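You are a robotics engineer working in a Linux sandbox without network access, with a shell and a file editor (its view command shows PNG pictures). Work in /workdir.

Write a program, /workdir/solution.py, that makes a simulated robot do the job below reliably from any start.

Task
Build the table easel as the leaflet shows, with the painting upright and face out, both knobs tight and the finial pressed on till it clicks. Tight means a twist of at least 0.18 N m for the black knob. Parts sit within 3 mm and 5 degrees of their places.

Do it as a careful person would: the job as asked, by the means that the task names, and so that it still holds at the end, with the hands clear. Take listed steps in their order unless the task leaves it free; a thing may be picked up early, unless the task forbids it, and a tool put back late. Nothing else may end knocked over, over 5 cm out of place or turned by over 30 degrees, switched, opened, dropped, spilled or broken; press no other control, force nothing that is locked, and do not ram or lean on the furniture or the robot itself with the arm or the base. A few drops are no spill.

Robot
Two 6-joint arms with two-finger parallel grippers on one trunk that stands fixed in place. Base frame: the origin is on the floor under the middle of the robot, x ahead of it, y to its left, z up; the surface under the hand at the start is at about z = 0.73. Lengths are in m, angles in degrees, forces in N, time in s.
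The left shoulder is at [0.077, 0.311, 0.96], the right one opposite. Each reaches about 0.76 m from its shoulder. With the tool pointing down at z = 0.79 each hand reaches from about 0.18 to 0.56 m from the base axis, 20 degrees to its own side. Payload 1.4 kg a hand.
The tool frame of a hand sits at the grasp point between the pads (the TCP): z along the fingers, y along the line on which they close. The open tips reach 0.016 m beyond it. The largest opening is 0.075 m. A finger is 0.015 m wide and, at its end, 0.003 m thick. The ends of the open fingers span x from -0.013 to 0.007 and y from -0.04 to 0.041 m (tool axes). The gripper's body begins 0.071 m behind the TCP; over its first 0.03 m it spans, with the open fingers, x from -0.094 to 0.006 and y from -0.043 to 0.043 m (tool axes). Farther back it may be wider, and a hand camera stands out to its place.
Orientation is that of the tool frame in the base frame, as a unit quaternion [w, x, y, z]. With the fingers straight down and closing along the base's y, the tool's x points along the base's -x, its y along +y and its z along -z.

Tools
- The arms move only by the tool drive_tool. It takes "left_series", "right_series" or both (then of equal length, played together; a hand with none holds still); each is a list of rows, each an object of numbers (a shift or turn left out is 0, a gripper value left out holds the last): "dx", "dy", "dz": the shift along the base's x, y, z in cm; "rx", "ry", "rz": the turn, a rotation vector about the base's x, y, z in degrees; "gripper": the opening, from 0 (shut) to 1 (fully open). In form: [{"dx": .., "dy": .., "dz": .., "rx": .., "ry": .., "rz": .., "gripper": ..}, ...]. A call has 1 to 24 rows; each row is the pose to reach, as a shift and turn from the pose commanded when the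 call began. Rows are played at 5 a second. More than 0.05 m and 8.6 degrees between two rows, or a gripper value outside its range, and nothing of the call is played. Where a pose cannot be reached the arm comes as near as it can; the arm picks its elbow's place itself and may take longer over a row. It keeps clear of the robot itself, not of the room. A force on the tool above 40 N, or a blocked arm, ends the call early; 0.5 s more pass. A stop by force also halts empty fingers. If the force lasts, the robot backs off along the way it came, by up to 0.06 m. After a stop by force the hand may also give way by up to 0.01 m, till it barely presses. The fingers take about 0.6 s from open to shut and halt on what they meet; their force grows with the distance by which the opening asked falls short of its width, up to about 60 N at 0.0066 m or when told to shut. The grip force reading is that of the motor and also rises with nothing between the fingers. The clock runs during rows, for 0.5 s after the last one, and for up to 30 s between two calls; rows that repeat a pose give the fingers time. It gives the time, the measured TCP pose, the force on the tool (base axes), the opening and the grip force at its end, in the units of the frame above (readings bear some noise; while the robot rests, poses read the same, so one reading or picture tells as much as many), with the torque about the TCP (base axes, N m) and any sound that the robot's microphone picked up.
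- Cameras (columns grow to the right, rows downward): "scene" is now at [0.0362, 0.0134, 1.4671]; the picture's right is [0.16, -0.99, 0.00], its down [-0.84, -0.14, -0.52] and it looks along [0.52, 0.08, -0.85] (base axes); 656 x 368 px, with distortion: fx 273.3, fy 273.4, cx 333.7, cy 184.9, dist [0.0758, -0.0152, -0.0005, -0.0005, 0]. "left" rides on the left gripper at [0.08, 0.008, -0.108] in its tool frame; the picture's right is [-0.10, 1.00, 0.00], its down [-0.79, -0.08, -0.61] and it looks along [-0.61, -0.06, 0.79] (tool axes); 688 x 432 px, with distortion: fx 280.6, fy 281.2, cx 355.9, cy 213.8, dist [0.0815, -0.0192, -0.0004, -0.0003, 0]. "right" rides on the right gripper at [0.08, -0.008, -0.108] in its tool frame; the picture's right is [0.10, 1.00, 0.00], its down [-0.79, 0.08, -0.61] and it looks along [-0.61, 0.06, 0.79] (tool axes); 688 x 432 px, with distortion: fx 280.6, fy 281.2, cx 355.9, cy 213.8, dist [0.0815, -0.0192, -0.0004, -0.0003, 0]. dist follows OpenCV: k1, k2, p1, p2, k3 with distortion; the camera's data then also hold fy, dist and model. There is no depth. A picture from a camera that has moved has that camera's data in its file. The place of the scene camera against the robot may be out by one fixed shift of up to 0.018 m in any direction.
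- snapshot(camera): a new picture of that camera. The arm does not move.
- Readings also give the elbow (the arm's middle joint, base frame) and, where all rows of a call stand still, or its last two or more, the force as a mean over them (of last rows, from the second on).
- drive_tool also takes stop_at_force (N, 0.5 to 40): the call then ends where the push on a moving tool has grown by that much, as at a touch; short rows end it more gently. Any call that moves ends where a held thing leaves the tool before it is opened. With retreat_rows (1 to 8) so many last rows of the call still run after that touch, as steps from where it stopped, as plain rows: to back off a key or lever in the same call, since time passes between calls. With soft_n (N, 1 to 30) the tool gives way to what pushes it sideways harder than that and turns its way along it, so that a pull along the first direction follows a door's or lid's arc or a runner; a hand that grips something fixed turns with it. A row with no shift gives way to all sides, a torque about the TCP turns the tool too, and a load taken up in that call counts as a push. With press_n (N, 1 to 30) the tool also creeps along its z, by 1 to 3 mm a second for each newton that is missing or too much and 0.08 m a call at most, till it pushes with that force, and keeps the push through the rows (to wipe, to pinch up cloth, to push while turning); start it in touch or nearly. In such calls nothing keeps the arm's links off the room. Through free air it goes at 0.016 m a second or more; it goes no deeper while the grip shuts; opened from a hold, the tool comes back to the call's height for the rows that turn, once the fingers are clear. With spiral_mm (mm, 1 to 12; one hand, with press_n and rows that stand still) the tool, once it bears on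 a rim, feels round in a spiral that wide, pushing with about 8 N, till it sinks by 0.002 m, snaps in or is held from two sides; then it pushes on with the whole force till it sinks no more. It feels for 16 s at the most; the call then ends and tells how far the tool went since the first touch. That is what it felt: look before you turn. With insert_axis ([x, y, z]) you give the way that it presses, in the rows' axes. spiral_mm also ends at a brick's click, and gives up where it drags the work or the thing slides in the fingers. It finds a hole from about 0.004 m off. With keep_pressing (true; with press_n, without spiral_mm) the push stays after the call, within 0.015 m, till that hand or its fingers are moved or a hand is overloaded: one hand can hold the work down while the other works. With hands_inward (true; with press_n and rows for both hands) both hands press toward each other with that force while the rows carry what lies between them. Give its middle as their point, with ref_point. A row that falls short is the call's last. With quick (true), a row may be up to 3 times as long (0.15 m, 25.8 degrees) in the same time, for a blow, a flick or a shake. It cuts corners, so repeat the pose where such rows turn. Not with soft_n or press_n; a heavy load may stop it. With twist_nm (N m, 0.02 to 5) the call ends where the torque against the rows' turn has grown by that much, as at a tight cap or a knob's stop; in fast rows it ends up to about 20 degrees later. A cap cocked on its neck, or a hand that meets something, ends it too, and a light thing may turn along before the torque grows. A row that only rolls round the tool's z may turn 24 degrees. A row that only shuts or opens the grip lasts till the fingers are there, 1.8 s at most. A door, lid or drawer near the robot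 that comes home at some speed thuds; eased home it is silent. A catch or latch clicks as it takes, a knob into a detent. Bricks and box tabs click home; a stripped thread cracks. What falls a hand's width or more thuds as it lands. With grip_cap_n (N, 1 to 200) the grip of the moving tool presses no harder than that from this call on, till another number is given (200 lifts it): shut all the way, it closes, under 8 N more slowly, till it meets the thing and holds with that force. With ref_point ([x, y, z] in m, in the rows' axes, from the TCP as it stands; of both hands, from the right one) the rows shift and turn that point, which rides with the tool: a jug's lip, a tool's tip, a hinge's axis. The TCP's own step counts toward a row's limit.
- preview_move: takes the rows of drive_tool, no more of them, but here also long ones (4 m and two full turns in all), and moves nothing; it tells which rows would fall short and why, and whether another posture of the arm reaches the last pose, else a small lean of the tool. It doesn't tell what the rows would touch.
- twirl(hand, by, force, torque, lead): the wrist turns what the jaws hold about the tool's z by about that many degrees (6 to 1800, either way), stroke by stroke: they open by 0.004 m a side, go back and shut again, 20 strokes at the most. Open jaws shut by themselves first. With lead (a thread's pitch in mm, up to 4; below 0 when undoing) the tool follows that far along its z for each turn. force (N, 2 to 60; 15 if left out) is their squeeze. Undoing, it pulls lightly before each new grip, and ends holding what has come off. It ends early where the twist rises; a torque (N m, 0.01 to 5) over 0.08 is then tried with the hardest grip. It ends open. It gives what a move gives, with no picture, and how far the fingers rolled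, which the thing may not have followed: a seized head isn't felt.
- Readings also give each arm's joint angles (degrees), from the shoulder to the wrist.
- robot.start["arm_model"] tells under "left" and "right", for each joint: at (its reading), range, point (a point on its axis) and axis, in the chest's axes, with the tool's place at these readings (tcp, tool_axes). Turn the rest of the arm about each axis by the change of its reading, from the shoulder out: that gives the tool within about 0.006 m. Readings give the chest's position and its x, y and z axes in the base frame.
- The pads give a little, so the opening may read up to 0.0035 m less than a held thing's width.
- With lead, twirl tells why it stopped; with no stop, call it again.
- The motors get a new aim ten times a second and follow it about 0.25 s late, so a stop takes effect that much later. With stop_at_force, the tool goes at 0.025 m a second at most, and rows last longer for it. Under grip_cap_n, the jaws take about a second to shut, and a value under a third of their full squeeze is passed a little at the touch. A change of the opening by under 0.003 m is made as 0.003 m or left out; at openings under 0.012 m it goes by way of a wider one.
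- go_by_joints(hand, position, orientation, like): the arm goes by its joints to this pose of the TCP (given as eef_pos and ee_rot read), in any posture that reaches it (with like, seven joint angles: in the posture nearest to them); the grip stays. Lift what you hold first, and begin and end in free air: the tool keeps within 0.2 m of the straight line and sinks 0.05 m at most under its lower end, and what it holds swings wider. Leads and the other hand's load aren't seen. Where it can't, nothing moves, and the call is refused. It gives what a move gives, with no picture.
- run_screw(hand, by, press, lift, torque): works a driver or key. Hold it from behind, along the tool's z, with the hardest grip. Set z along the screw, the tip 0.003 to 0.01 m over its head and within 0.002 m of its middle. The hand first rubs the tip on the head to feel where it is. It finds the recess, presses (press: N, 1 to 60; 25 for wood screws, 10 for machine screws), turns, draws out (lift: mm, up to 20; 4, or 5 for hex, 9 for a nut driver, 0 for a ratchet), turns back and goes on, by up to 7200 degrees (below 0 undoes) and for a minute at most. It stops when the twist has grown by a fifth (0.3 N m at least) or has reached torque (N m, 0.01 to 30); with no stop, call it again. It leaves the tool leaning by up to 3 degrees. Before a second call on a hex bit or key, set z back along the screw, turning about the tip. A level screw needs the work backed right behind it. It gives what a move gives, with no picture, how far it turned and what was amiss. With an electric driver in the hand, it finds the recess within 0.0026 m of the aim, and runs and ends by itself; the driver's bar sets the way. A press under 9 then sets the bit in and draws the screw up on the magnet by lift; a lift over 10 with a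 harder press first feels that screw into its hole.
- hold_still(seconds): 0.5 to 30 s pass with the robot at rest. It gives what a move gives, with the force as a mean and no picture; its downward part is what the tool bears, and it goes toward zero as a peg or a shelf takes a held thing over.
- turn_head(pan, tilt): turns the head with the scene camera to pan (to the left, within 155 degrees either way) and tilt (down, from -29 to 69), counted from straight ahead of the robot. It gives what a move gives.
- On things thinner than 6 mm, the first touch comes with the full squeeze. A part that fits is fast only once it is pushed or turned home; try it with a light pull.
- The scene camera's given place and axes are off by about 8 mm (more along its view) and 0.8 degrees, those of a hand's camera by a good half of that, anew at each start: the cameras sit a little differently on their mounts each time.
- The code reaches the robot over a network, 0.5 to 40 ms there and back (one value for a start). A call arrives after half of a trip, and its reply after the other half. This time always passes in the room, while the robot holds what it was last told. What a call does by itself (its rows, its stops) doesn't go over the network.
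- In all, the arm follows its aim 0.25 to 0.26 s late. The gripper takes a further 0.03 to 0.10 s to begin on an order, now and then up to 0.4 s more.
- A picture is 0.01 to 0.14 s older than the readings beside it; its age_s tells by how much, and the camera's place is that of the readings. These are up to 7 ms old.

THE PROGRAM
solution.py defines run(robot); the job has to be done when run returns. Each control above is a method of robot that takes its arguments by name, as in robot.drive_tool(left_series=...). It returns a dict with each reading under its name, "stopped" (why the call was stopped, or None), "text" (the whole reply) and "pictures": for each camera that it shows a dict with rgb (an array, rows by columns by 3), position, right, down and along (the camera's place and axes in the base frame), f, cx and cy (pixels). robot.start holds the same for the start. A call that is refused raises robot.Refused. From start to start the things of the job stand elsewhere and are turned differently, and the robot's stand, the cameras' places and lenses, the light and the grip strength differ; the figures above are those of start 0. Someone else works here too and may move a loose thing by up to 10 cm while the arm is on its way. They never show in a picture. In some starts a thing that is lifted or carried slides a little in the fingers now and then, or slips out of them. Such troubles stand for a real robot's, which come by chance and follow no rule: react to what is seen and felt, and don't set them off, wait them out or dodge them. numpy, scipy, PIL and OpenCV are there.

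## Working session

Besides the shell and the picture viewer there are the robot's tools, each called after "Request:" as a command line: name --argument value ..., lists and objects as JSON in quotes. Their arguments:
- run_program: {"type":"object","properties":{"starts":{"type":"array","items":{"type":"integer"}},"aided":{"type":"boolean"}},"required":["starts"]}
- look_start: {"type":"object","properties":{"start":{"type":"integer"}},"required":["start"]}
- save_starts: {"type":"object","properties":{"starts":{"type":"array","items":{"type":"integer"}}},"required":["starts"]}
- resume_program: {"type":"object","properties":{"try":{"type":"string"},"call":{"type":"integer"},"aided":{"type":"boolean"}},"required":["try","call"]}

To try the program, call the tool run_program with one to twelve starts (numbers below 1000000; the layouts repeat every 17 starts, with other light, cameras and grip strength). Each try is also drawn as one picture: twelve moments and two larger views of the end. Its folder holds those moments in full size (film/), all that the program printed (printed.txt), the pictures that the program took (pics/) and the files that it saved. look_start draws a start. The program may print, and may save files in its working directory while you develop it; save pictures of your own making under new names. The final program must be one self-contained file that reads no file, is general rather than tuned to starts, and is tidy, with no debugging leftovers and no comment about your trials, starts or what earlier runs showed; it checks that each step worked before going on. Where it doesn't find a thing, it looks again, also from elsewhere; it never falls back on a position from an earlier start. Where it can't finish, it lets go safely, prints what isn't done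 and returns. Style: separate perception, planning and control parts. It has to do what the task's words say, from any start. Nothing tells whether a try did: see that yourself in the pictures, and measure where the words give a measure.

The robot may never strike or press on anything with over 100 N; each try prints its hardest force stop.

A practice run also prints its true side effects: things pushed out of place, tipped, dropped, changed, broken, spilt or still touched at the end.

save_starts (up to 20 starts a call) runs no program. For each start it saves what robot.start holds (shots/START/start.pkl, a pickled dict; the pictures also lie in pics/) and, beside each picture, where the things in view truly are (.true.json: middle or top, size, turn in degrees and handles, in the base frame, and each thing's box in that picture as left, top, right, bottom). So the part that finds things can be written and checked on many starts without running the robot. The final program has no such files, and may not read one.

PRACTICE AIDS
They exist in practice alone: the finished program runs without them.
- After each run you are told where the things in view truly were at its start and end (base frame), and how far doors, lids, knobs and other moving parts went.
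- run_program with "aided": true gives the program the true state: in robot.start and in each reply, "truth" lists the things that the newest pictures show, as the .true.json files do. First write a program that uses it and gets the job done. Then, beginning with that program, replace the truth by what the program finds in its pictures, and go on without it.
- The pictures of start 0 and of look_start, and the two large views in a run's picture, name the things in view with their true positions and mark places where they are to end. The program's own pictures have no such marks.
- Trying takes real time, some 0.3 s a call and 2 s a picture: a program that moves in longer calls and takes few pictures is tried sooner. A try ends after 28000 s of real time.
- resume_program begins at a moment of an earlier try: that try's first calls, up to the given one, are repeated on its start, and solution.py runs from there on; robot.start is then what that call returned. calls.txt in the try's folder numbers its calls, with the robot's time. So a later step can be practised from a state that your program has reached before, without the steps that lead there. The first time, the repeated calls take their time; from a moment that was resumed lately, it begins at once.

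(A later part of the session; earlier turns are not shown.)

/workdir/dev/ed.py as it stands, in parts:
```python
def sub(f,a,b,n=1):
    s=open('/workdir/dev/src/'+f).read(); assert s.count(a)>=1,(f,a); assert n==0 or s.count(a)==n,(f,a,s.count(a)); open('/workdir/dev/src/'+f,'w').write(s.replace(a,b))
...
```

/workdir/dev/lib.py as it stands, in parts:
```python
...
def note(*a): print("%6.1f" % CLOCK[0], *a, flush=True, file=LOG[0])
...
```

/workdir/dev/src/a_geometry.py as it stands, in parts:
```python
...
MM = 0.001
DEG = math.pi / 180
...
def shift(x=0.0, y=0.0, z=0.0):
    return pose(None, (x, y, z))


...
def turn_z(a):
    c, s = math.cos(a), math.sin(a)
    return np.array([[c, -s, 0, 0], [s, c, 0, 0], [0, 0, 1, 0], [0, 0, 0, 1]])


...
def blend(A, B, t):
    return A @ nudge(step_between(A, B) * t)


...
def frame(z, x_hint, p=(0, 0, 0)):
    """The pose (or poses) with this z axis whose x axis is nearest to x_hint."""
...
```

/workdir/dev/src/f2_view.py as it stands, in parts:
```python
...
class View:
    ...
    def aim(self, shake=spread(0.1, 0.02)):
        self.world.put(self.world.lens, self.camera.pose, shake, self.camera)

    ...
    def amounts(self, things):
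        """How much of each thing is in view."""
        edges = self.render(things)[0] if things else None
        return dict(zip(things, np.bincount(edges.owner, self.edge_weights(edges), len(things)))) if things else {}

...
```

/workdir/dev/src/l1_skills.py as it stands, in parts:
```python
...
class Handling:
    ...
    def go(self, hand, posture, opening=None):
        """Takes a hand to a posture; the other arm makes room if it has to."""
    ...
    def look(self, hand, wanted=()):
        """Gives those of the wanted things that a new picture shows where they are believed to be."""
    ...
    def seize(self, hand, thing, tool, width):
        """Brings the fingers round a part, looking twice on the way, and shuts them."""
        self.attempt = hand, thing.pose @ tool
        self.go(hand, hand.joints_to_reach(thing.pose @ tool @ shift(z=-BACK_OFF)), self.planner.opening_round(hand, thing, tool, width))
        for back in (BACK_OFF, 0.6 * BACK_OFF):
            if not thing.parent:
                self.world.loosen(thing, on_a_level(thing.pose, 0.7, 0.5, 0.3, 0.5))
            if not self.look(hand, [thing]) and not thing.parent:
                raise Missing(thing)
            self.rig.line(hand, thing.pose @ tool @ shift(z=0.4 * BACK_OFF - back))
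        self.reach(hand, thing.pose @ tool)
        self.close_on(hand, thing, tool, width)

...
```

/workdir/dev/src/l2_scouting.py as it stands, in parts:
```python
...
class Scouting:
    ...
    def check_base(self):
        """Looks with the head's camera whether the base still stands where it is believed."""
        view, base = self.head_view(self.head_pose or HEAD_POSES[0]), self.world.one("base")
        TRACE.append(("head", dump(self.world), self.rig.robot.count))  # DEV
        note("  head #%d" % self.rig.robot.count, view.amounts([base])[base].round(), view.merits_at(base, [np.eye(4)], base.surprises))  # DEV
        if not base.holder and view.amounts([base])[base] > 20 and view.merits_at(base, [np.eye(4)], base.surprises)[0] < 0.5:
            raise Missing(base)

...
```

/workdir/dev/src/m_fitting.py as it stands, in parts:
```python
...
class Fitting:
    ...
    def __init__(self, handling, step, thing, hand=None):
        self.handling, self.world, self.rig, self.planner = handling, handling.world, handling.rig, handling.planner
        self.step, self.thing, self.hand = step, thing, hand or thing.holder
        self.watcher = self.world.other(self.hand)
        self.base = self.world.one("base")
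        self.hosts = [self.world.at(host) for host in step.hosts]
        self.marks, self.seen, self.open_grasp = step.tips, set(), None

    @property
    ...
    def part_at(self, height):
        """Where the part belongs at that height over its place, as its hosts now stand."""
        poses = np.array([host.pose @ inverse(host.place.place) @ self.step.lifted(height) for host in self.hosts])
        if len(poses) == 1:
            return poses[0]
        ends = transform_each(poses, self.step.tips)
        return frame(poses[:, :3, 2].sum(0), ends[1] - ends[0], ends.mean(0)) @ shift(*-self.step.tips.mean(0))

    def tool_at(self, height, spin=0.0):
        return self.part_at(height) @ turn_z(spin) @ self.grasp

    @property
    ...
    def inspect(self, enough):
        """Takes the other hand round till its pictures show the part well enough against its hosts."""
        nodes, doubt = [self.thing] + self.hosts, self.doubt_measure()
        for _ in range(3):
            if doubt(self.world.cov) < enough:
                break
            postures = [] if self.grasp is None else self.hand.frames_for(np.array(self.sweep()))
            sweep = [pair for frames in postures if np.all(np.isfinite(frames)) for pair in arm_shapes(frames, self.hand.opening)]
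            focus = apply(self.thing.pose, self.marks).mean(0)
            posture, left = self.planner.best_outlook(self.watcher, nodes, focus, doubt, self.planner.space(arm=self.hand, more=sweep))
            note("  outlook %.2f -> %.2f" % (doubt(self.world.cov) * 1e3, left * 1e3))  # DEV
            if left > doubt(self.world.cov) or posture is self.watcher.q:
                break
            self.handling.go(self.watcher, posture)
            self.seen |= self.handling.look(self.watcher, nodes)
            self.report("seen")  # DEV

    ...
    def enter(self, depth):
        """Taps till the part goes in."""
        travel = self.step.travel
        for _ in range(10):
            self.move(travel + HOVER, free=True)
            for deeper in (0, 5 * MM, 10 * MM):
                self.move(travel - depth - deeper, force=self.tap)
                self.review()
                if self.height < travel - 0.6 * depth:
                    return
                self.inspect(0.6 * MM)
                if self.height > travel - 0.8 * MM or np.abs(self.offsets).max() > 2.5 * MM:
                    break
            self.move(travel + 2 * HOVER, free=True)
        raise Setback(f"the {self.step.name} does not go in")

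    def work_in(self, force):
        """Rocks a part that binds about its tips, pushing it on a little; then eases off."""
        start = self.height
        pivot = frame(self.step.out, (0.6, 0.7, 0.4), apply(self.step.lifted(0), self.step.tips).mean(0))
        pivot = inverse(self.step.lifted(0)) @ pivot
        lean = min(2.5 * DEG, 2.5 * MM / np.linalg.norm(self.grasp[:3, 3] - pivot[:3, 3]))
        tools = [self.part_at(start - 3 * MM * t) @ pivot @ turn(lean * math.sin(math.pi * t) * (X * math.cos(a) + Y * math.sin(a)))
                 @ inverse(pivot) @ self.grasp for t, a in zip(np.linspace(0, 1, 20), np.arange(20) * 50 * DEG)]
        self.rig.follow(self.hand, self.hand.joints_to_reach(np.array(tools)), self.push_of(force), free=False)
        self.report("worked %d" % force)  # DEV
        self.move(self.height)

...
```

```bash
cd /workdir/dev; cat src/k_rig.py; cat src/c1_parts.py
```

```text
# ======================================================================
# Control, part 1: moving the soft arms, and keeping the belief up to date
# ======================================================================

STIFFNESS = np.array([80, 80, 80, 10, 10, 10.0])
FRICTION = np.array([0.3, 0.3, 0.45, 0.75, 0.75, 0.78]) * DEG
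FRICTION_PER_NM = np.array([0, 0.125, 0.11, 0.3, 0.8, 0]) * DEG
DROOP = np.array([-0.05, 0.2, -0.3, 0.1, 0, -0.1]) * DEG
ROWS_PER_CALL = 24
ROW_SHIFT, ROW_TURN = 0.047, 8.2 * DEG


def eased(rows):
    """Fractions of a way that takes that many rows at full speed, with a soft start and stop."""
    k = np.arange(max(2, math.ceil(rows + 2.1)))
    speed = np.minimum(np.minimum(k + 0.6, k[::-1] + 0.4), 2.5)
    return np.cumsum(speed) / speed.sum()


def rows_between(tools, shift_per_row, turn_per_row):
    """How many rows each step along a series of poses takes."""
    steps = inverse(tools[:-1]) @ tools[1:]
    return np.maximum(np.linalg.norm(steps[:, :3, 3], axis=1) / shift_per_row,
                      Rotation.from_matrix(steps[:, :3, :3]).magnitude() / turn_per_row)


def directions(start, postures):
    """For each posture of a series, which way (-1 to 1) each joint is going."""
    way, ways = np.zeros(6), []
    for step in np.diff(np.r_[[start], postures], axis=0):
        way = np.clip(way + step / (0.15 * DEG), -1, 1)
        ways.append(way)
    return np.array(ways)


class Rig:
    """Sends the robot's calls. Each command leads its joint by the friction, which is learnt on the way."""

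    def __init__(self, robot, world):
        self.robot, self.world = robot, world
        self.trim = {hand: np.zeros((2, 6)) for hand in world.hands.values()}
        self.clicks = 0
        self.take_in(robot.start)
        for name, hand in world.hands.items():
            hand.lens = Lens(robot.start["pictures"][name])
        self.aim = {hand: hand.q for hand in world.hands.values()}
        self.adrift = set()

    def take_in(self, reply):
        for name, hand in self.world.hands.items():
            q = joints_for(name, from_quaternion(reply[f"{name}_ee_rot"], reply[f"{name}_eef_pos"]))
            moved = np.zeros(6) if hand.q is None else q - hand.q
            self.world.arm_moved(hand, q, np.clip(hand.came_from + moved / (0.12 * DEG), -1, 1))
            hand.opening = reply[f"{name}_grip_width"]
        self.reply = reply
        self.clicks += bool(re.search("heard.*(snap|click)", reply["text"]))

    def lead(self, hand, postures, ways):
        torques = gravity_torques(hand.name, postures, hand.load)
        sag = (torques - gravity_torques(hand.name, postures)) / STIFFNESS
        up, down = self.trim[hand]
        return ways * (FRICTION + FRICTION_PER_NM * np.abs(torques) + (up - down) / 2) + DROOP + (up + down) / 2 - sag

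    def send(self, hand, aims, opening=None, **options):
        """Plays a series of joint commands, in as many rows and calls as it takes."""
        aims = np.r_[[self.aim[hand]], aims]
        counts = rows_between(tool_at(hand.name, aims), ROW_SHIFT, ROW_TURN).astype(int) + 1
        aims = np.concatenate([np.linspace(a, b, n + 1)[1:] for a, b, n in zip(aims, aims[1:], counts)])
        for part in np.array_split(aims, math.ceil(len(aims) / ROWS_PER_CALL)):
            start, tools = tool_at(hand.name, self.aim[hand]), tool_at(hand.name, part)
            turns = Rotation.from_matrix(tools[:, :3, :3] @ start[:3, :3].T).as_rotvec(degrees=True)
            rows = [dict(zip(("dx", "dy", "dz", "rx", "ry", "rz"), row))
                    for row in np.c_[(tools[:, :3, 3] - start[:3, 3]) * 100, turns].tolist()]
            if opening is not None:
                rows[0]["gripper"] = float(np.clip(opening / FULL_OPENING, 0, 1))
            self.aim[hand] = part[-1]
            self.play(hand, rows, **options)

    def play(self, hand, rows, **options):
        try:
            self.take_in(self.robot.drive_tool(**{f"{hand.name}_series": rows}, **options))
            stop, short = self.reply["stopped"], re.search("out of reach.*", self.reply["text"])
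        except self.robot.Refused as refusal:
            stop, short = str(refusal), None
        if stop or short:
            note("  STOP", hand.name, stop, short and short[0][40:])  # DEV
        for arm in self.aim:
            if stop or (short and arm is hand):
                self.resync(arm)
        held = self.world.held_by(hand)
        if held and "left the tool" in (stop or ""):
            raise Slipped(held)
        if stop or (short and len(rows) > 1):
            raise Stopped(f"the {hand.name} arm was stopped: {stop or short[0]}")

    def follow(self, hand, postures, push=None, free=True, **options):
        """Goes through the postures; `push` is a force and a torque (tool axes) to bear on something meanwhile."""
        if not np.all(np.isfinite(postures)):
            raise Setback(f"the {hand.name} arm cannot reach that far")
        if hand in self.adrift:
            self.resync(hand)
        play, start = hand.local[3], hand.q
        ways = directions(start + hand.came_from * play, postures)
        came_from = np.where(np.abs(ways) > 0.9, ways, hand.came_from)
        postures = postures - came_from * play
        postures, ways = np.r_[[start], postures, postures[-1:]], np.r_[0.7 * ways[1:2], ways, ways[-1:]]
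        aims = postures + self.lead(hand, postures, ways)
        if push is not None:
            aims += np.outer(np.minimum(np.arange(len(aims)) / 3, 1), jacobian(hand.name, postures[-1]).T @ push / STIFFNESS)
        self.send(hand, aims, **options)
        moved = (np.abs(hand.q - start) > 0.25 * DEG) & (np.abs(ways[-1]) > 0.9)
        hand.came_from = np.where(moved, ways[-1], hand.came_from)
        miss = postures[-1] - hand.q
        TRACE.append(("move", hand.name, start, postures, aims, hand.q, free, self.reply))  # DEV
        if free and rows_between(tool_at(hand.name, np.array([postures[-1], hand.q])), 14 * MM, 3.5 * DEG)[0] > 1:
            self.resync(hand)
            passed = np.linalg.norm((postures - hand.q) * JOINT_REACH, axis=1).argmin()
            self.follow(hand, postures[passed::-1][:5], free=False)
            raise Stopped(f"the {hand.name} arm did not get where it was sent")
        if free:
            lesson = 0.35 * np.clip(miss, -0.7 * DEG, 0.7 * DEG) * np.array([ways[-1] > 0.9, ways[-1] < -0.9])
            self.trim[hand] = np.clip(self.trim[hand] + lesson, -0.8 * DEG, 0.8 * DEG)

    def travel(self, hand, path, opening=None):
        """Goes straight from posture to posture."""
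        postures = []
        for a, b in zip(np.r_[[hand.q], path], path):
            fine = np.linspace(a, b, 21)
            rows = np.r_[0, np.cumsum(np.maximum(rows_between(tool_at(hand.name, fine), 0.04, 7 * DEG), np.abs(b - a).max() / (180 * DEG)))]
            postures += [a + t * (b - a) for t in np.interp(eased(rows[-1]) * rows[-1], rows, np.linspace(0, 1, 21))]
        self.follow(hand, np.array(postures), opening=opening)

    def line(self, hand, goal, speed=0.05, via=(), **options):
        """Takes the tool straight to a pose, maybe by way of others."""
        corners, tools = [hand.pose, *via, goal], []
        for a, b, rows in zip(corners, corners[1:], rows_between(np.array(corners), speed / 5, 4 * DEG)):
            tools += [blend(a, b, t) for t in eased(rows)]
        self.follow(hand, hand.joints_to_reach(np.array(tools)), **options)

    def resync(self, hand):
        """Makes the present pose the commanded one, which is not known after a call that ended early."""
        T = tool_at(hand.name, hand.q)
        x, y, z, w = Rotation.from_matrix(T[:3, :3]).as_quat()
        self.aim[hand] = hand.q
        try:
            self.take_in(self.robot.go_by_joints(hand=hand.name, position=T[:3, 3].tolist(), orientation=[w, x, y, z],
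                                                 like=list(self.reply[f"{hand.name}_joint angles"])))
            self.adrift.discard(hand)
        except self.robot.Refused as refusal:
            note("  NO RESYNC", refusal)  # DEV
            self.adrift.add(hand)

    def grip(self, hand, opening):
        self.send(hand, [self.aim[hand]], opening)

    def picture(self, name):
        return Picture(self.robot.snapshot(camera=name)["pictures"][name])

    def turn_head(self, pan, tilt):
        self.take_in(self.robot.turn_head(pan=pan, tilt=tilt))
# ======================================================================
# The easel's parts: their shapes, how they rest, and where to grip them
# ======================================================================

TABLE_Z = 0.73
PITCH = 66
# The frame of the easel in that of its base: on top of the beam, z along the bars, -y to the front.
EASEL = shift(0, 7.4 * MM, 47.3 * MM) @ turn_x(-10 * DEG)


def at_mm(x=0.0, y=0.0, z=0.0):
    return shift(x * MM, y * MM, z * MM)


@dataclass(eq=False)
class Kind:
    """What is known of one kind of part.

    It may be put down in the first `steady` ones of its `rests`. Each grip is (middle in mm, closing axis, width in mm, cost).
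    `hooks` are the middles (mm) of holes by which the fingertips can drag it.
    """
    name: str
    shape: Shape
    rests: list = field(default_factory=lambda: [np.eye(4)])
    twins: list = field(default_factory=lambda: [np.eye(4)])
    is_round: bool = False
    grips: list = field(default_factory=list)
    hooks: list = field(default_factory=list)
    mass: float = 0.0
    steady: int = 1
    squeeze: float = 0.02

    def __post_init__(self):
        self.balls = self.shape.balls()
        self.rests = [self.set_down(rest) for rest in self.rests]

    @property
    def lies_flat(self):
        return self.name in ("base", "tray", "board")

    @property
    def passable(self):
        """Whether two hands can hold it at once."""
        return self.shape.radius > 18 * MM and self.mass < 0.3

    def set_down(self, T):
        """That attitude, with the middle over the origin and the lowest point at z = 0."""
        middle = apply(T, self.shape.middle)
        return shift(-middle[0], -middle[1], -apply(T, self.shape.corners)[:, 2].min()) @ T

    def alike(self, step=15 * DEG):
        """The motions that leave the part looking as it did."""
        spins = [turn_z(a) for a in np.arange(0, 2 * math.pi - 1e-6, step)] if self.is_round else [np.eye(4)]
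        return np.array([twin @ spin for twin in self.twins for spin in spins])

    def ways_round(self):
        """The motions, beginning with none, that leave the part's outline much the same, though not its details."""
        size, heart, ways = np.ptp(self.shape.skin, axis=0), shift(*self.shape.heart), [np.eye(4)]
        for R in Rotation.create_group("O").as_matrix():
            is_new = np.abs(np.array(ways)[:, None, :3, :3] @ self.alike()[:, :3, :3] - R).max((2, 3)).min() > 0.1
            if is_new and np.all(np.abs(R) @ size > 0.7 * size) and not self.lies_flat:
                ways.append(heart @ pose(R) @ inverse(heart))
        return np.array(ways)


def make_base():
    shape = Shape().block(200, 170, 0, 13.6, colour="walnut", ends=(0.3, 0.5), trust=0.6)
    shape.label(rectangle(100.4, 14.3, 13.9, 0, -66), "brass").paint(None, (-53, -76, 10), (53, -56, 15))
    shape.block(188, 42, -42, 0, colour="beech", at=EASEL, ends=(0, 1))
    for x, width in ((-PITCH, 22.4), (0, 26.3), (PITCH, 22.4)):
        shape.slot(width, 16.3, -32, 0, x, at=EASEL, open_ends=(False, True))
    grips = [(apply(EASEL, (x * MM, 0, -13 * MM)) / MM, EASEL[:3, 1], 42, abs(x) / 25) for x in range(-40, 41, 20)]
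    return Kind("base", shape, grips=grips, mass=0.45)


def make_bar(name, width, length, tip_diameter, total):
    shape = Shape().body([rectangle(width - 3, 12.8, 0), rectangle(width, 15.8, 3), rectangle(width, 15.8, length - 6.7),
                          rectangle(width - 6.1, 10, length)], "beech")
    if name == "upright":
        shape.bore(10.3, -7.9, 7.9, at=at_mm(z=54) @ turn_x(90 * DEG))
    shape.lathe([(length, tip_diameter), (total - 1.2, tip_diameter), (total, tip_diameter - 2.4)], ends=(0, 1))
    grips = [((0, 0, z), axis, across, abs(z - 105) / 50)
             for z in range(75, 181, 15) for axis, across in ((X, width), (Y, 16))]
    return Kind(name, shape,
                rests=[turn_x(90 * DEG), turn_y(90 * DEG)], twins=[np.eye(4), turn_z(math.pi)], grips=grips, mass=0.06, steady=2)


def make_peg():
    shape = Shape().lathe([(-24, 6.6), (-22.5, 9.6), (22.5, 9.6), (24, 6.6)], colour="walnut")
    grips = [((0, 0, z), X, 9.7, cost) for z, cost in ((-21, 0.4), (-18, 0), (-14, 0), (0, 0))]
    return Kind("peg", shape, rests=[turn_x(90 * DEG)],
                twins=[np.eye(4), turn_x(math.pi)], is_round=True, grips=grips)


def make_ledge():
    shape = Shape().block(188, 50, 0, 13.8, y=-8, colour="beech", ends=(1, [1, 1, 1, 0]))
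    for x, width in ((-PITCH, 23.2), (0, 27.2), (PITCH, 23.2)):
        shape.slot(width, 17.2, 0, 13.8, x)
    shape.block(188, 6, 13.8, 20.5, y=-30, ends=(0, 1), trust=0.6)
    grips = [((x, -8, 8), Y, 50, abs(x) / 40) for x in range(-60, 61, 20)]
    grips += [((x, -28, 10.3), Z, 20.6, 0.3 + abs(x) / 40) for x in range(-60, 61, 30)]
    grips += [((x, 6, 7), Z, 14, 0.8) for x in (-33, 33)]
    return Kind("ledge", shape, rests=[np.eye(4), turn_x(90 * DEG), turn_x(-90 * DEG), turn_x(171 * DEG)],
                grips=grips, hooks=[(x, 0, 7) for x in (-PITCH, 0, PITCH)], mass=0.08, steady=3)


def make_painting():
    shape = Shape().block(170, 15.7, 0, 110, colour="canvas", ends=(0.3, 1))
    shape.paint(None, (-86, -9, -1), (86, -7.5, 111))
    shape.paint("sky", (-86, -9, 80), (30, -7.5, 108)).paint("field", (-86, -9, 2), (86, -7.5, 32))
    grips = [((x, 0, 99), Y, 16, abs(x) / 50) for x in range(-70, 71, 14)]
    grips += [((x, 0, z), Y, 16, 2.0) for x in (-74, 74) for z in (30, 55, 80)]
    grips += [((x, 0, 11), Y, 16, 2.0) for x in (-40, 0, 40)]
    return Kind("painting", shape,
                rests=[np.eye(4), turn_x(-90 * DEG), turn_x(90 * DEG)], grips=grips, mass=0.06, squeeze=4 * MM)


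def make_holder():
    shape = Shape().block(47.8, 49.8, 0, 13.8, y=-8, colour="walnut", ends=([1, 1, 1, 0], 1)).slot(27.2, 17.2, 0, 13.8)
    shape.block(47.5, 5.8, -5.8, 0, y=-30, ends=(1, 0), trust=0.6)
    grips = [((0, y, 7), X, 48, abs(y + 8) / 30) for y in (-22, -8, 6)]
    grips += [((x, -8, 7), Y, 50, abs(x) / 30) for x in (-12, 0, 12)]
    return Kind("holder", shape,
                rests=[turn_y(math.pi), turn_x(-8 * DEG), turn_x(90 * DEG), turn_y(90 * DEG), turn_y(-90 * DEG)],
                grips=grips, hooks=[(0, 0, 7)], mass=0.02, steady=5)


def make_rail():
    shape = Shape().block(172, 31.9, -6.9, 6.9, colour="beech").slot(27.2, 17.2, -6.9, 6.9)
    shape.bore(7.3, -6.9, 6.9, PITCH).bore(7.3, -6.9, 6.9, -PITCH)
    grips = [((x, 0, 0), Y, 32, x / 40) for x in (0, 20, 40, 60)] + [((x, 0, 0), Z, 14, 1.0) for x in (33,)]
    return Kind("rail", shape, rests=[np.eye(4), turn_x(90 * DEG)],
                twins=[np.eye(4), turn_z(math.pi), turn_x(math.pi), turn_y(math.pi)], grips=grips, hooks=[(0, 0, 0)], mass=0.05)


def make_collar():
    shape = Shape().lathe([(-4.5, 19.9), (4.5, 19.9)], colour="brass").bore(6.7, -4.5, 4.5)
    return Kind("collar", shape, rests=[np.eye(4), turn_x(90 * DEG)],
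                twins=[np.eye(4), turn_x(math.pi)], is_round=True,
                grips=[((0, 0, z), X, 20, z / 5) for z in (0, 1.5, 3)] + [((0, 0, 0), Z, 9, 1.0)], mass=0.02)


def make_knob():
    shape = Shape().lathe([(0, 27.7), (14, 27.7), (15.5, 24.7)], colour="black")
    return Kind("knob", shape, rests=[np.eye(4), turn_x(math.pi), turn_x(90 * DEG)],
                is_round=True, grips=[((0, 0, 8), X, 28, 0), ((0, 0, 8), Z, 16, 1.0)], mass=0.01, steady=2)


def make_finial():
    shape = Shape().lathe([(0, 18), (11.6, 18), (13.9, 13.9)], colour="walnut", ends=(1, 0))
    shape.lathe([(13.9, 13.9), (22, 23.4), (27.2, 23.4), (30.6, 19.7), (36.8, 4.3)], colour="walnut", ends=(0, 1))
    return Kind("finial", shape, rests=[np.eye(4), turn_x(82 * DEG)],
                is_round=True, grips=[((0, 0, 24.5), X, 23.6, 0), ((0, 0, 6), X, 18, 0.2)], mass=0.01, steady=2)


def make_tray():
    shape = Shape().block(300, 290, 0, 5.9, colour="birch", ends=(0.3, 1))
    for y in (-35, 35):
        shape.block(300, 9.8, 5.9, 14, y=y, ends=(0, 1), trust=0.4)
    return Kind("tray", shape, twins=[np.eye(4), turn_z(math.pi)])


def make_board():
    """The fittings board, with the pegs' cradles at -y and the painting's blocks at +x."""
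    shape = Shape().block(280, 290, 0, 5.8, colour="birch", ends=(0.3, 1))
    for x, (side, width, top) in itertools.product((-100, -50), ((-7, 3, 19), (0, 11, 14), (7, 3, 19))):
        shape.block(width, 20, 5.8, top, x + side, -100, trust=0)
    for y, side in itertools.product((-45, 45), (-12, 12)):
        shape.block(6, 20, 5.8, 34, 100 + side, y, trust=0)
    return Kind("board", shape)


KINDS = {kind.name: kind for kind in (
    make_base(), make_bar("upright", 22, 219, 5.8, 250), make_bar("mast", 26, 241, 8, 252), make_peg(), make_ledge(),
    make_painting(), make_holder(), make_rail(), make_collar(), make_knob(), make_finial(), make_tray(), make_board())}
# Where the board's cradles and blocks hold a part.
SEATS = {"peg": [at_mm(x, -100, 19) @ turn_x(90 * DEG) for x in (-100, -50)],
         "painting": [at_mm(100, 0, 6) @ turn_z(side * 90 * DEG) for side in (-1, 1)]}
HOW_MANY = {name: 2 if name in ("upright", "peg", "collar", "knob") else 1 for name in KINDS}
```

```bash
cd /workdir/runs; cat 030_start20/printed.txt | tail -20; grep -v "^ *[0-9.]* *look" 030_start20/log.txt | tail -60 | cut -c1-190
```

```text
right peg: no hand can reach the right peg
right peg: no hand can reach the right peg
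right peg: no hand can reach the right peg
right peg: no hand can reach the right peg
right peg: no hand can reach the right peg
right peg: no hand can reach the right peg
right peg: no hand can reach the right peg
left collar: no hand can reach the left collar
left collar: no hand can reach the left collar
left collar: no hand can reach the left collar
left collar: no hand can reach the left collar
left collar: no hand can reach the left collar
left collar: no hand can reach the left collar
left collar: no hand can reach the left collar
Not done: right peg, left collar
1823.7   seen height -0.6 off [[0.0, -0.3, -0.0]] rot [-0.2  0.1  0. ] sd 0.66 F [4.0, 2.7, -7.6] base [297. 119.] -179
1828.1   placed [0.0 0.5 -0.8|0.7 0.2 0.1] 1.5
1828.1 CHECKPOINT 884 left upright
1828.1 STEP right peg
1828.1   head #885 21.0 [0.8]
1828.1 SETBACK no hand can reach the right peg
1828.1 STEP right peg
1828.1   head #886 21.0 [0.8]
1828.1 SETBACK no hand can reach the right peg
1828.1 STEP right peg
1828.1   head #887 21.0 [0.79]
1828.1 SETBACK no hand can reach the right peg
1828.1 STEP right peg
1828.1   head #888 21.0 [0.81]
1828.1 SETBACK no hand can reach the right peg
1828.1 STEP right peg
1828.1   head #889 21.0 [0.8]
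1828.1 SETBACK no hand can reach the right peg
1828.1 STEP right peg
1828.1   head #890 21.0 [0.77]
1828.1 SETBACK no hand can reach the right peg
1828.1 STEP right peg
1828.1   head #891 21.0 [0.79]
1828.1 SETBACK no hand can reach the right peg
1828.1 STEP left collar
1828.1   head #892 21.0 [0.8]
1828.1 SETBACK no hand can reach the left collar
1828.1 STEP left collar
1828.1   head #893 21.0 [0.8]
1828.1 SETBACK no hand can reach the left collar
1828.1 STEP left collar
1828.1   head #894 21.0 [0.79]
1828.1 SETBACK no hand can reach the left collar
1828.1 STEP left collar
1828.1   head #895 21.0 [0.8]
1828.1 SETBACK no hand can reach the left collar
1828.1 STEP left collar
1828.1   head #896 21.0 [0.8]
1828.1 SETBACK no hand can reach the left collar
1828.1 STEP left collar
1828.1   head #897 21.0 [0.79]
1828.1 SETBACK no hand can reach the left collar
1828.1 STEP left collar
1828.1   head #898 21.0 [0.8]
1828.1 SETBACK no hand can reach the left collar
1842.8 CHECKPOINT 900 end
1842.8 FINAL mast [0.3 -0.3 0.4|-0.6 -0.2 0.3] 1.1
1842.8 FINAL left upright [0.0 0.5 -0.8|0.7 0.2 0.1] 1.5
1842.8 FINAL right upright [0.3 -0.0 -0.0|-0.3 -0.3 0.0] 0.7
1842.8 FINAL left peg [-0.1 0.0 2.3|-0.2 -0.3 -0.0] 2.7
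1842.8 FINAL right peg [-0.2 1.8 6.2|-0.3 -0.1 -0.1] 6.2
1842.8 FINAL ledge [-0.2 0.9 -0.4|1.0 0.1 -0.0] 0.8
1842.8 FINAL painting [-0.1 0.7 -1.2|0.2 0.3 0.1] 1.0
1842.8 FINAL holder [-0.0 2.1 -0.3|0.2 -0.1 -0.1] 0.9
1842.8 FINAL rail [0.1 1.1 0.2|0.1 0.0 -0.1] 2.0
1842.8 FINAL left collar [0.1 1.6 0.4|-0.4 0.0 0.5] 4.5
1842.8 FINAL right collar [-0.3 1.5 0.4|-0.3 -0.5 0.1] 1.1
1842.8 FINAL left knob [0.1 1.4 0.6|-0.0 0.5 -0.5] 4.5
1842.8 FINAL right knob [-1.0 0.7 0.6|-0.7 0.2 0.6] 0.8
1842.8 FINAL finial [-0.3 1.8 0.8|-0.5 0.0 0.4] 0.7
```

```bash
cd /workdir/dev; cat src/i_motion.py; grep -h -B3 "robot's body" ../runs/02[4-7]*/log.txt | cut -c1-260
```

```text
# ======================================================================
# Planning, part 2: paths, and places from which to look
# ======================================================================

PARKED = np.array([-23, 0, 92, 78, 90, -20]) * DEG
RAISED = np.array([0, -20, 85, 55, 90, 0]) * DEG
JOINT_REACH = np.array([0.45, 0.5, 0.4, 0.28, 0.22, 0.13])
LEEWAY = 18 * MM


class Setback(Exception):
    """Something did not go as planned; the message tells what."""


class Stopped(Setback):
    """The robot has ended a call early."""


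class Missing(Setback):
    def __init__(self, thing, what="is not where it was"):
        super().__init__(f"the {thing.kind.name} {what}")
        self.thing = thing


class Slipped(Missing):
    def __init__(self, thing):
        super().__init__(thing, "slipped out of the fingers")


def join_trees(ends, targets, advance):
    """Grows a tree of ways from each end toward the targets, till they meet; gives the whole way."""
    trees = [[[end]] for end in ends]

    def grow(tree, target):
        way = tree[np.linalg.norm(([way[-1] for way in tree] - target) * JOINT_REACH, axis=1).argmin()]
        tree.append(way + [advance(way[-1], target)])
        return tree[-1]

    for k, target in enumerate([ends[1], *targets]):
        first = grow(trees[k % 2], target)
        second = grow(trees[1 - k % 2], first[-1])
        if second[-1] is first[-1]:
            return (first + second[-2::-1])[::1 - 2 * (k % 2)]
    return None


def straightened(way, is_free):
    """Leaves out corners of a way, and draws the others in."""
    way = list(way)
    for share in (0.5, 0.25, 0.25, 0.0):
        k = 1
        while k < len(way) - 1:
            if is_free(way[k - 1], way[k + 1]):
                del way[k]
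                continue
            for pull in ((way[k - 1] + way[k + 1]) / 2, way[k - 1], way[k + 1]) if share else ():
                corner = way[k] + share * (pull - way[k])
                if is_free(way[k - 1], corner) and is_free(corner, way[k + 1]):
                    way[k] = corner
            k += 1
    return np.array(way)


class MotionPlanner:
    def __init__(self, world):
        self.world = world
        self.random = np.random.default_rng(0)

    def space(self, without=None, arm=None, more=()):
        """The room and all things at rest, maybe without one of them and with one arm and its load."""
        things = [thing for thing in self.world.things if thing.known and thing is not without and thing.holder in (None, arm)]
        placed = self.world.room + [(thing.shape, thing.pose) for thing in things] + list(more)
        return Space(placed + (arm_shapes(arm.frames, arm.opening) if arm else []), self.world.clutter)

    def body(self, hand):
        """The balls of a hand and of what it holds."""
        held = self.world.held_by(hand)
        return np.concatenate([hand_balls(hand.opening)] + ([place_balls(held.local, held.kind.balls)] if held else []))

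    def clearance(self, hand, q, space, table=True):
        return space.clearance(arm_balls(hand.frames_at(q), self.body(hand)), table=table)

    def detours(self, hand, start, goal, count):
        """Postures to go by: the two ends lifted and drawn back, and others between and around them."""
        normal = self.random.normal
        tools = tool_at(hand.name, np.array([start, goal]))[self.random.integers(2, size=count)]
        back = np.abs(normal(size=(count, 1))) * 0.06 * tools[:, :3, 2]
        aside = np.c_[normal(size=(count, 2)) * 0.04, np.abs(normal(size=count)) * 0.2]
        tools[:, :3, 3] += aside * self.random.random((count, 1)) - back
        between = start + self.random.random((count, 1)) * (goal - start)
        between += self.random.random((count, 1)) * (RAISED - between) * (0, 1, 1, 0.5, 0.5, 0) + normal(size=(count, 6)) * 18 * DEG
        postures = np.r_[joints_for(hand.name, tools), between]
        return self.random.permutation(postures[joint_room(postures) > 3 * DEG])

    def path(self, hand, goal):
        """Postures between which the arm can go straight to the goal, clear of everything, or None."""
        if not np.all(np.isfinite(goal)):
            raise Setback(f"the {hand.name} arm cannot reach that far")
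        space = self.space(arm=self.world.other(hand))
        ends = np.array([hand.q, goal])
        at_ends = self.clearance(hand, ends, space)

        def advance(a, b, leeway):
            """The farthest posture on the straight way from a to b that the arm gets to."""
            postures = np.linspace(a, b, 2 + int(np.abs(a - b) @ JOINT_REACH / 0.012))
            away = np.linalg.norm((postures[:, None] - ends) * JOINT_REACH, axis=2)
            needed = np.minimum((at_ends - 1.5 * MM + 5 * leeway * away).min(1), leeway)
            for k in range(0, len(postures), 14):
                blocked = self.clearance(hand, postures[k:k + 14], space) <= needed[k:k + 14]
                if blocked.any():
                    return postures[max(k + blocked.argmax() - 3, 0)]
            return b

        for count, leeway in ((40, 1.5 * LEEWAY), (150, LEEWAY), (200, 0.7 * LEEWAY), (300, 0.45 * LEEWAY)):
            way = join_trees(ends, self.detours(hand, *ends, count), functools.partial(advance, leeway=leeway))
            if way is not None:
                return straightened(way, lambda a, b: advance(a, b, leeway) is b)[1:]
        return None

    def way_out(self, hand, length):
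        """The pose to which an open hand best draws back from what it has let go."""
        tool, space = hand.pose, self.space(arm=self.world.other(hand))
        x, _, z = tool[:3, :3].T
        ways = unit([-z, -z + 0.5 * x, -z - 0.5 * x, -z + 0.6 * Z, -z + 2 * Z, Z])
        for share in (1, 0.7, 0.45):
            tools = np.array([[shift(*way * share * length * t) @ tool for t in (0.2, 0.4, 0.7, 1)] for way in ways])
            good = np.flatnonzero(joint_room(hand.rough_joints(tools)).min(1) > min(2 * DEG, joint_room(hand.q) - 0.7 * DEG))
            if len(good):
                gaps = space.clearance(arm_balls(hand.frames_for(tools[good]), self.body(hand)), 0.01)
                return tools[good[np.argmax(gaps.min(1) + 0.2 * gaps.mean(1) + 1.5 * MM * (good == 0))], -1]
        return tool

    def in_the_way(self, hand, tools):
        """Whether the other arm is too near to where this one would be with its tool at some poses."""
        other, frames = self.world.other(hand), hand.frames_for(np.array(tools))
        balls = arm_balls(frames[np.isfinite(frames).all((1, 2, 3))], self.body(hand))
        return Space(arm_shapes(other.frames, other.opening)).clearance(balls, table=False).min(initial=1) < LEEWAY

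    def outlooks(self, hand, focus, space, distances, count):
        """Free postures, unlike each other, in which the hand's camera has the focus in plain sight."""
        tries = 6000
        toward = unit(self.random.normal(size=(tries, 3)))
        toward[:, 2] = np.abs(toward[:, 2])
        distance = self.random.uniform(*distances, (tries, 1))
        aside = np.c_[self.random.uniform(-0.5, 0.5, tries), self.random.uniform(-0.5, -0.1, tries), np.ones(tries)]
        cameras = frame(-toward, self.random.normal(size=(tries, 3)), focus + toward * distance) @ inverse(frame(aside, X))
        postures = hand.rough_joints(cameras @ inverse(hand.camera.local))
        good = np.flatnonzero(joint_room(postures) > 5 * DEG)[:900]
        sight = focus + toward[good, None] * np.linspace(0.045, distance[good, 0], 10, axis=1)[..., None]
        good = good[space.clearance(np.concatenate([sight, np.zeros(sight.shape[:2] + (1,))], 2), clutter=False) > 3 * MM]
        good = good[self.clearance(hand, postures[good], space) > 1.4 * LEEWAY] if len(good) else good
        effort = distance[good, 0] + 0.05 * np.linalg.norm((postures[good] - hand.q) * JOINT_REACH, axis=1)
        return postures[good[distinct(toward[good], -effort, 0.3, count)]]

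    def best_outlook(self, hand, nodes, focus, doubt, space, distances=(0.13, 0.27)):
        """The posture whose picture of the nodes would leave the least doubt(covariance), and that doubt."""
        now, best = hand.q, (None, math.inf)
        for posture in [now] + list(self.outlooks(hand, focus, space, distances, 14)):
            hand.q = posture
            view = View(self.world, hand.lens, hand.camera)
            view.aim(spread(0.7, 0.15))
            left = doubt(view.promise(nodes)) * (1 + 0.3 * np.linalg.norm((posture - now) * JOINT_REACH))
            best = min(best, (posture, left), key=lambda pair: pair[1])
        hand.q = now
        return best

    def sight(self, lens, camera, unseen, points):
        """How well (0 to 1) a camera at that pose sees each point, and from which direction."""
        local = apply(inverse(camera), points)
        way, distance = unit(camera[:3, 3] - points), np.linalg.norm(local, axis=1)
        pixels = lens.project(local)
        seen = (local[:, 2] > 0.05) & lens.inside(pixels, 20) & ~unseen.take(lens.index_of(pixels))
        for thing in self.world.things:
            if thing.known and apply(thing.pose, thing.shape.corners)[:, 2].max() > TABLE_Z + 0.045:
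                back = inverse(thing.pose)
                seen &= ~thing.shape.hides(apply(back, camera[:3, 3]), apply(back, points))
        return seen * np.clip(way[:, 2] / 0.8, 0, 1) * np.minimum(0.3 / distance, 1) ** 2, way

    def best_overview(self, hand, points, shots):
        """The posture whose picture adds the most to what the shots show of some points, and how much that is."""
        earlier = [self.sight(shot.picture, shot.pose, shot.unseen, points) for shot in shots]
        fingers = grown(hand.lens.silhouette(hand_shapes(inverse(hand.camera.local), hand.opening)[:3]), 12)

        def gain(posture):
            quality, way = self.sight(hand.lens, hand.frames_at(posture)[6] @ hand.camera.local, fingers, points)
            for seen, before in earlier:
                quality = quality * (1 - seen * (0.5 + 0.5 * np.exp(-np.sum((way - before) ** 2, 1) / 0.4 ** 2)))
            return quality.sum() / (1 + 0.15 * np.linalg.norm((posture - hand.q) * JOINT_REACH))

        need = np.prod([1 - 0.6 * seen for seen, _ in earlier], 0) * np.exp(-np.linalg.norm(points - hand.shoulder.pose[:3, 3], axis=1) / 0.15)
        space = self.space(arm=self.world.other(hand))
        postures = [posture for focus in self.random.choice(points, 4, p=need / need.sum())
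                    for posture in self.outlooks(hand, focus, space, (0.22, 0.42), 30)]
        return max(((posture, gain(posture)) for posture in postures), key=lambda pair: pair[1], default=(None, 0.0))
1364.2   look left #681 8 bad: [] [('knob', 0.82, '[0.3 -0.7 -0.1|-0.2 0.1 0.9]'), ('upright', 0.73, '[-1.0 -1.1 -0.1|0.4 0.5 -0.1]')]
1364.2   seen height 8.8 off [[1.8, -0.8, -0.0]] rot [-1.9 -1.5  0.5] sd 2.08 F [5.7, 1.3, 6.9] base [299. 120.] -179
1364.2   outlook 2.07 -> 0.47
1369.5   STOP left None rm can: row 5 (row 5: the arm would meet the robot's body; short by 0.003 m and 4.0 degrees)
1372.4 SETBACK the left arm was stopped: out of reach, approached as far as the arm can: row 5 (row 5: the arm would meet the robot's body; short by 0.003 m and 4.0 degrees)
--
1663.9   look right #791 11 bad: [] [('knob', 0.87, '[-0.6 0.6 0.1|0.2 0.2 0.5]')]
1663.9   seen height 0.9 off [[-0.4, -0.4, -0.0]] rot [ 0.2  0.2 -0.1] sd 1.13 F [1.2, -0.5, -5.9] base [299. 119.] -179
1663.9   outlook 1.13 -> 0.68
1667.4   STOP left None rm can: row 11 (row 11: the arm would meet the robot's body; short by 0.018 m and 5.0 degrees)
1668.2 SETBACK the left arm was stopped: out of reach, approached as far as the arm can: row 11 (row 11: the arm would meet the robot's body; short by 0.018 m and 5.0 degrees)
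```

```bash
cd /workdir/dev; cat > /tmp/e1.py <<'EOF'
from ed import *
sub('l1_skills.py','''            if not self.look(hand, [thing]) and not thing.parent:''','''            if not self.look(hand, [thing]) and not thing.place:''')
sub('k_rig.py','''note("  STOP", hand.name, stop, short and short[0][40:])  # DEV''','''note("  STOP", hand.name, stop, short and short[0][40:], hand.q / DEG, self.aim[hand] / DEG)  # DEV''')
sub('m_fitting.py','''        self.marks, self.seen, self.open_grasp = step.tips, set(), None
''','''        self.marks, self.seen, self.open_grasp, self.aside = step.tips, set(), None, np.eye(4)
''')
sub('m_fitting.py','''        return self.part_at(height) @ turn_z(spin) @ self.grasp
''','''        return self.aside @ self.part_at(height) @ turn_z(spin) @ self.grasp
''')
sub('m_fitting.py','''            self.handling.go(self.watcher, posture)
            self.seen |= self.handling.look(self.watcher, nodes)
''','''            with contextlib.suppress(Stopped):
                self.handling.go(self.watcher, posture)
            self.seen |= self.handling.look(self.watcher, nodes)
''')
sub('m_fitting.py','''        """Taps till the part goes in."""
        travel = self.step.travel
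        for _ in range(10):
''','''        """Taps till the part goes in; the later taps feel round in a spiral."""
        travel = self.step.travel
        for count in range(10):
            self.aside = shift(*(frame(self.out, (0.6, 0.7, 0.4)) @ turn_z(2.4 * count))[:3, 0] * np.clip(0.3 * (count - 1), 0, 1) * MM)
''')
sub('m_fitting.py','''        tools = [self.part_at(start - 3 * MM * t) @ pivot''','''        tools = [self.part_at(start - 3 * MM * t) @ pivot''')
sub('m_fitting.py','''                if self.height < travel - 0.6 * depth:
                    return
''','''                if self.height < travel - 0.6 * depth:
                    self.aside = blend(np.eye(4), self.aside, 0.5)
                    return
''')
sub('l2_scouting.py','view.amounts([base])[base] > 20 and','view.amounts([base])[base] > 10 and')
EOF
python /tmp/e1.py 2>&1 || (cp /tmp/e1.py . && python e1.py; rm e1.py); head -30 src/a_geometry.py; grep -h "head #" ../runs/02[67]*/log.txt | awk '{print $4, $5}' | sort -n | uniq | head -40 | tr '\n' ';'
```

```text
Traceback (most recent call last):
  File "/tmp/e1.py", line 1, in <module>
    from ed import *
ModuleNotFoundError: No module named 'ed'
import collections
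import functools
import itertools
import math
import re
from dataclasses import dataclass, field

import cv2
import numpy as np
from scipy.linalg import block_diag
from scipy.ndimage import distance_transform_edt
from scipy.spatial import ConvexHull, cKDTree
from scipy.spatial.transform import Rotation

# ======================================================================
# Geometry: poses are 4 x 4 matrices, lengths in m, angles in radians
# ======================================================================

MM = 0.001
DEG = math.pi / 180
X, Y, Z = np.eye(3)


def unit(v):
    v = np.asarray(v, float)
    return v / np.maximum(np.linalg.norm(v, axis=-1, keepdims=True), 1e-12)


def pose(R=None, p=(0, 0, 0)):
    T = np.eye(4)
1.0 [0.];2.0 [0.];3.0 [0.];7.0 [0.];12.0 [0.83];13.0 [0.82];14.0 [0.79];15.0 [0.77];15.0 [0.79];15.0 [0.84];16.0 [0.79];17.0 [0.75];17.0 [0.76];17.0 [0.77];17.0 [0.81];17.0 [0.83];17.0 [0.85];17.0 [0.87];17.0 [0.8];18.0 [0.79];18.0 [0.81];18.0 [0.84];19.0 [0.81];19.0 [0.82];20.0 [0.81];20.0 [0.83];20.0 [0.84];20.0 [0.8];21.0 [0.82];21.0 [0.83];21.0 [0.84];21.0 [0.85];21.0 [0.86];22.0 [0.81];22.0 [0.84];22.0 [0.85];22.0 [0.8];23.0 [0.82];24.0 [0.81];24.0 [0.82];
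```

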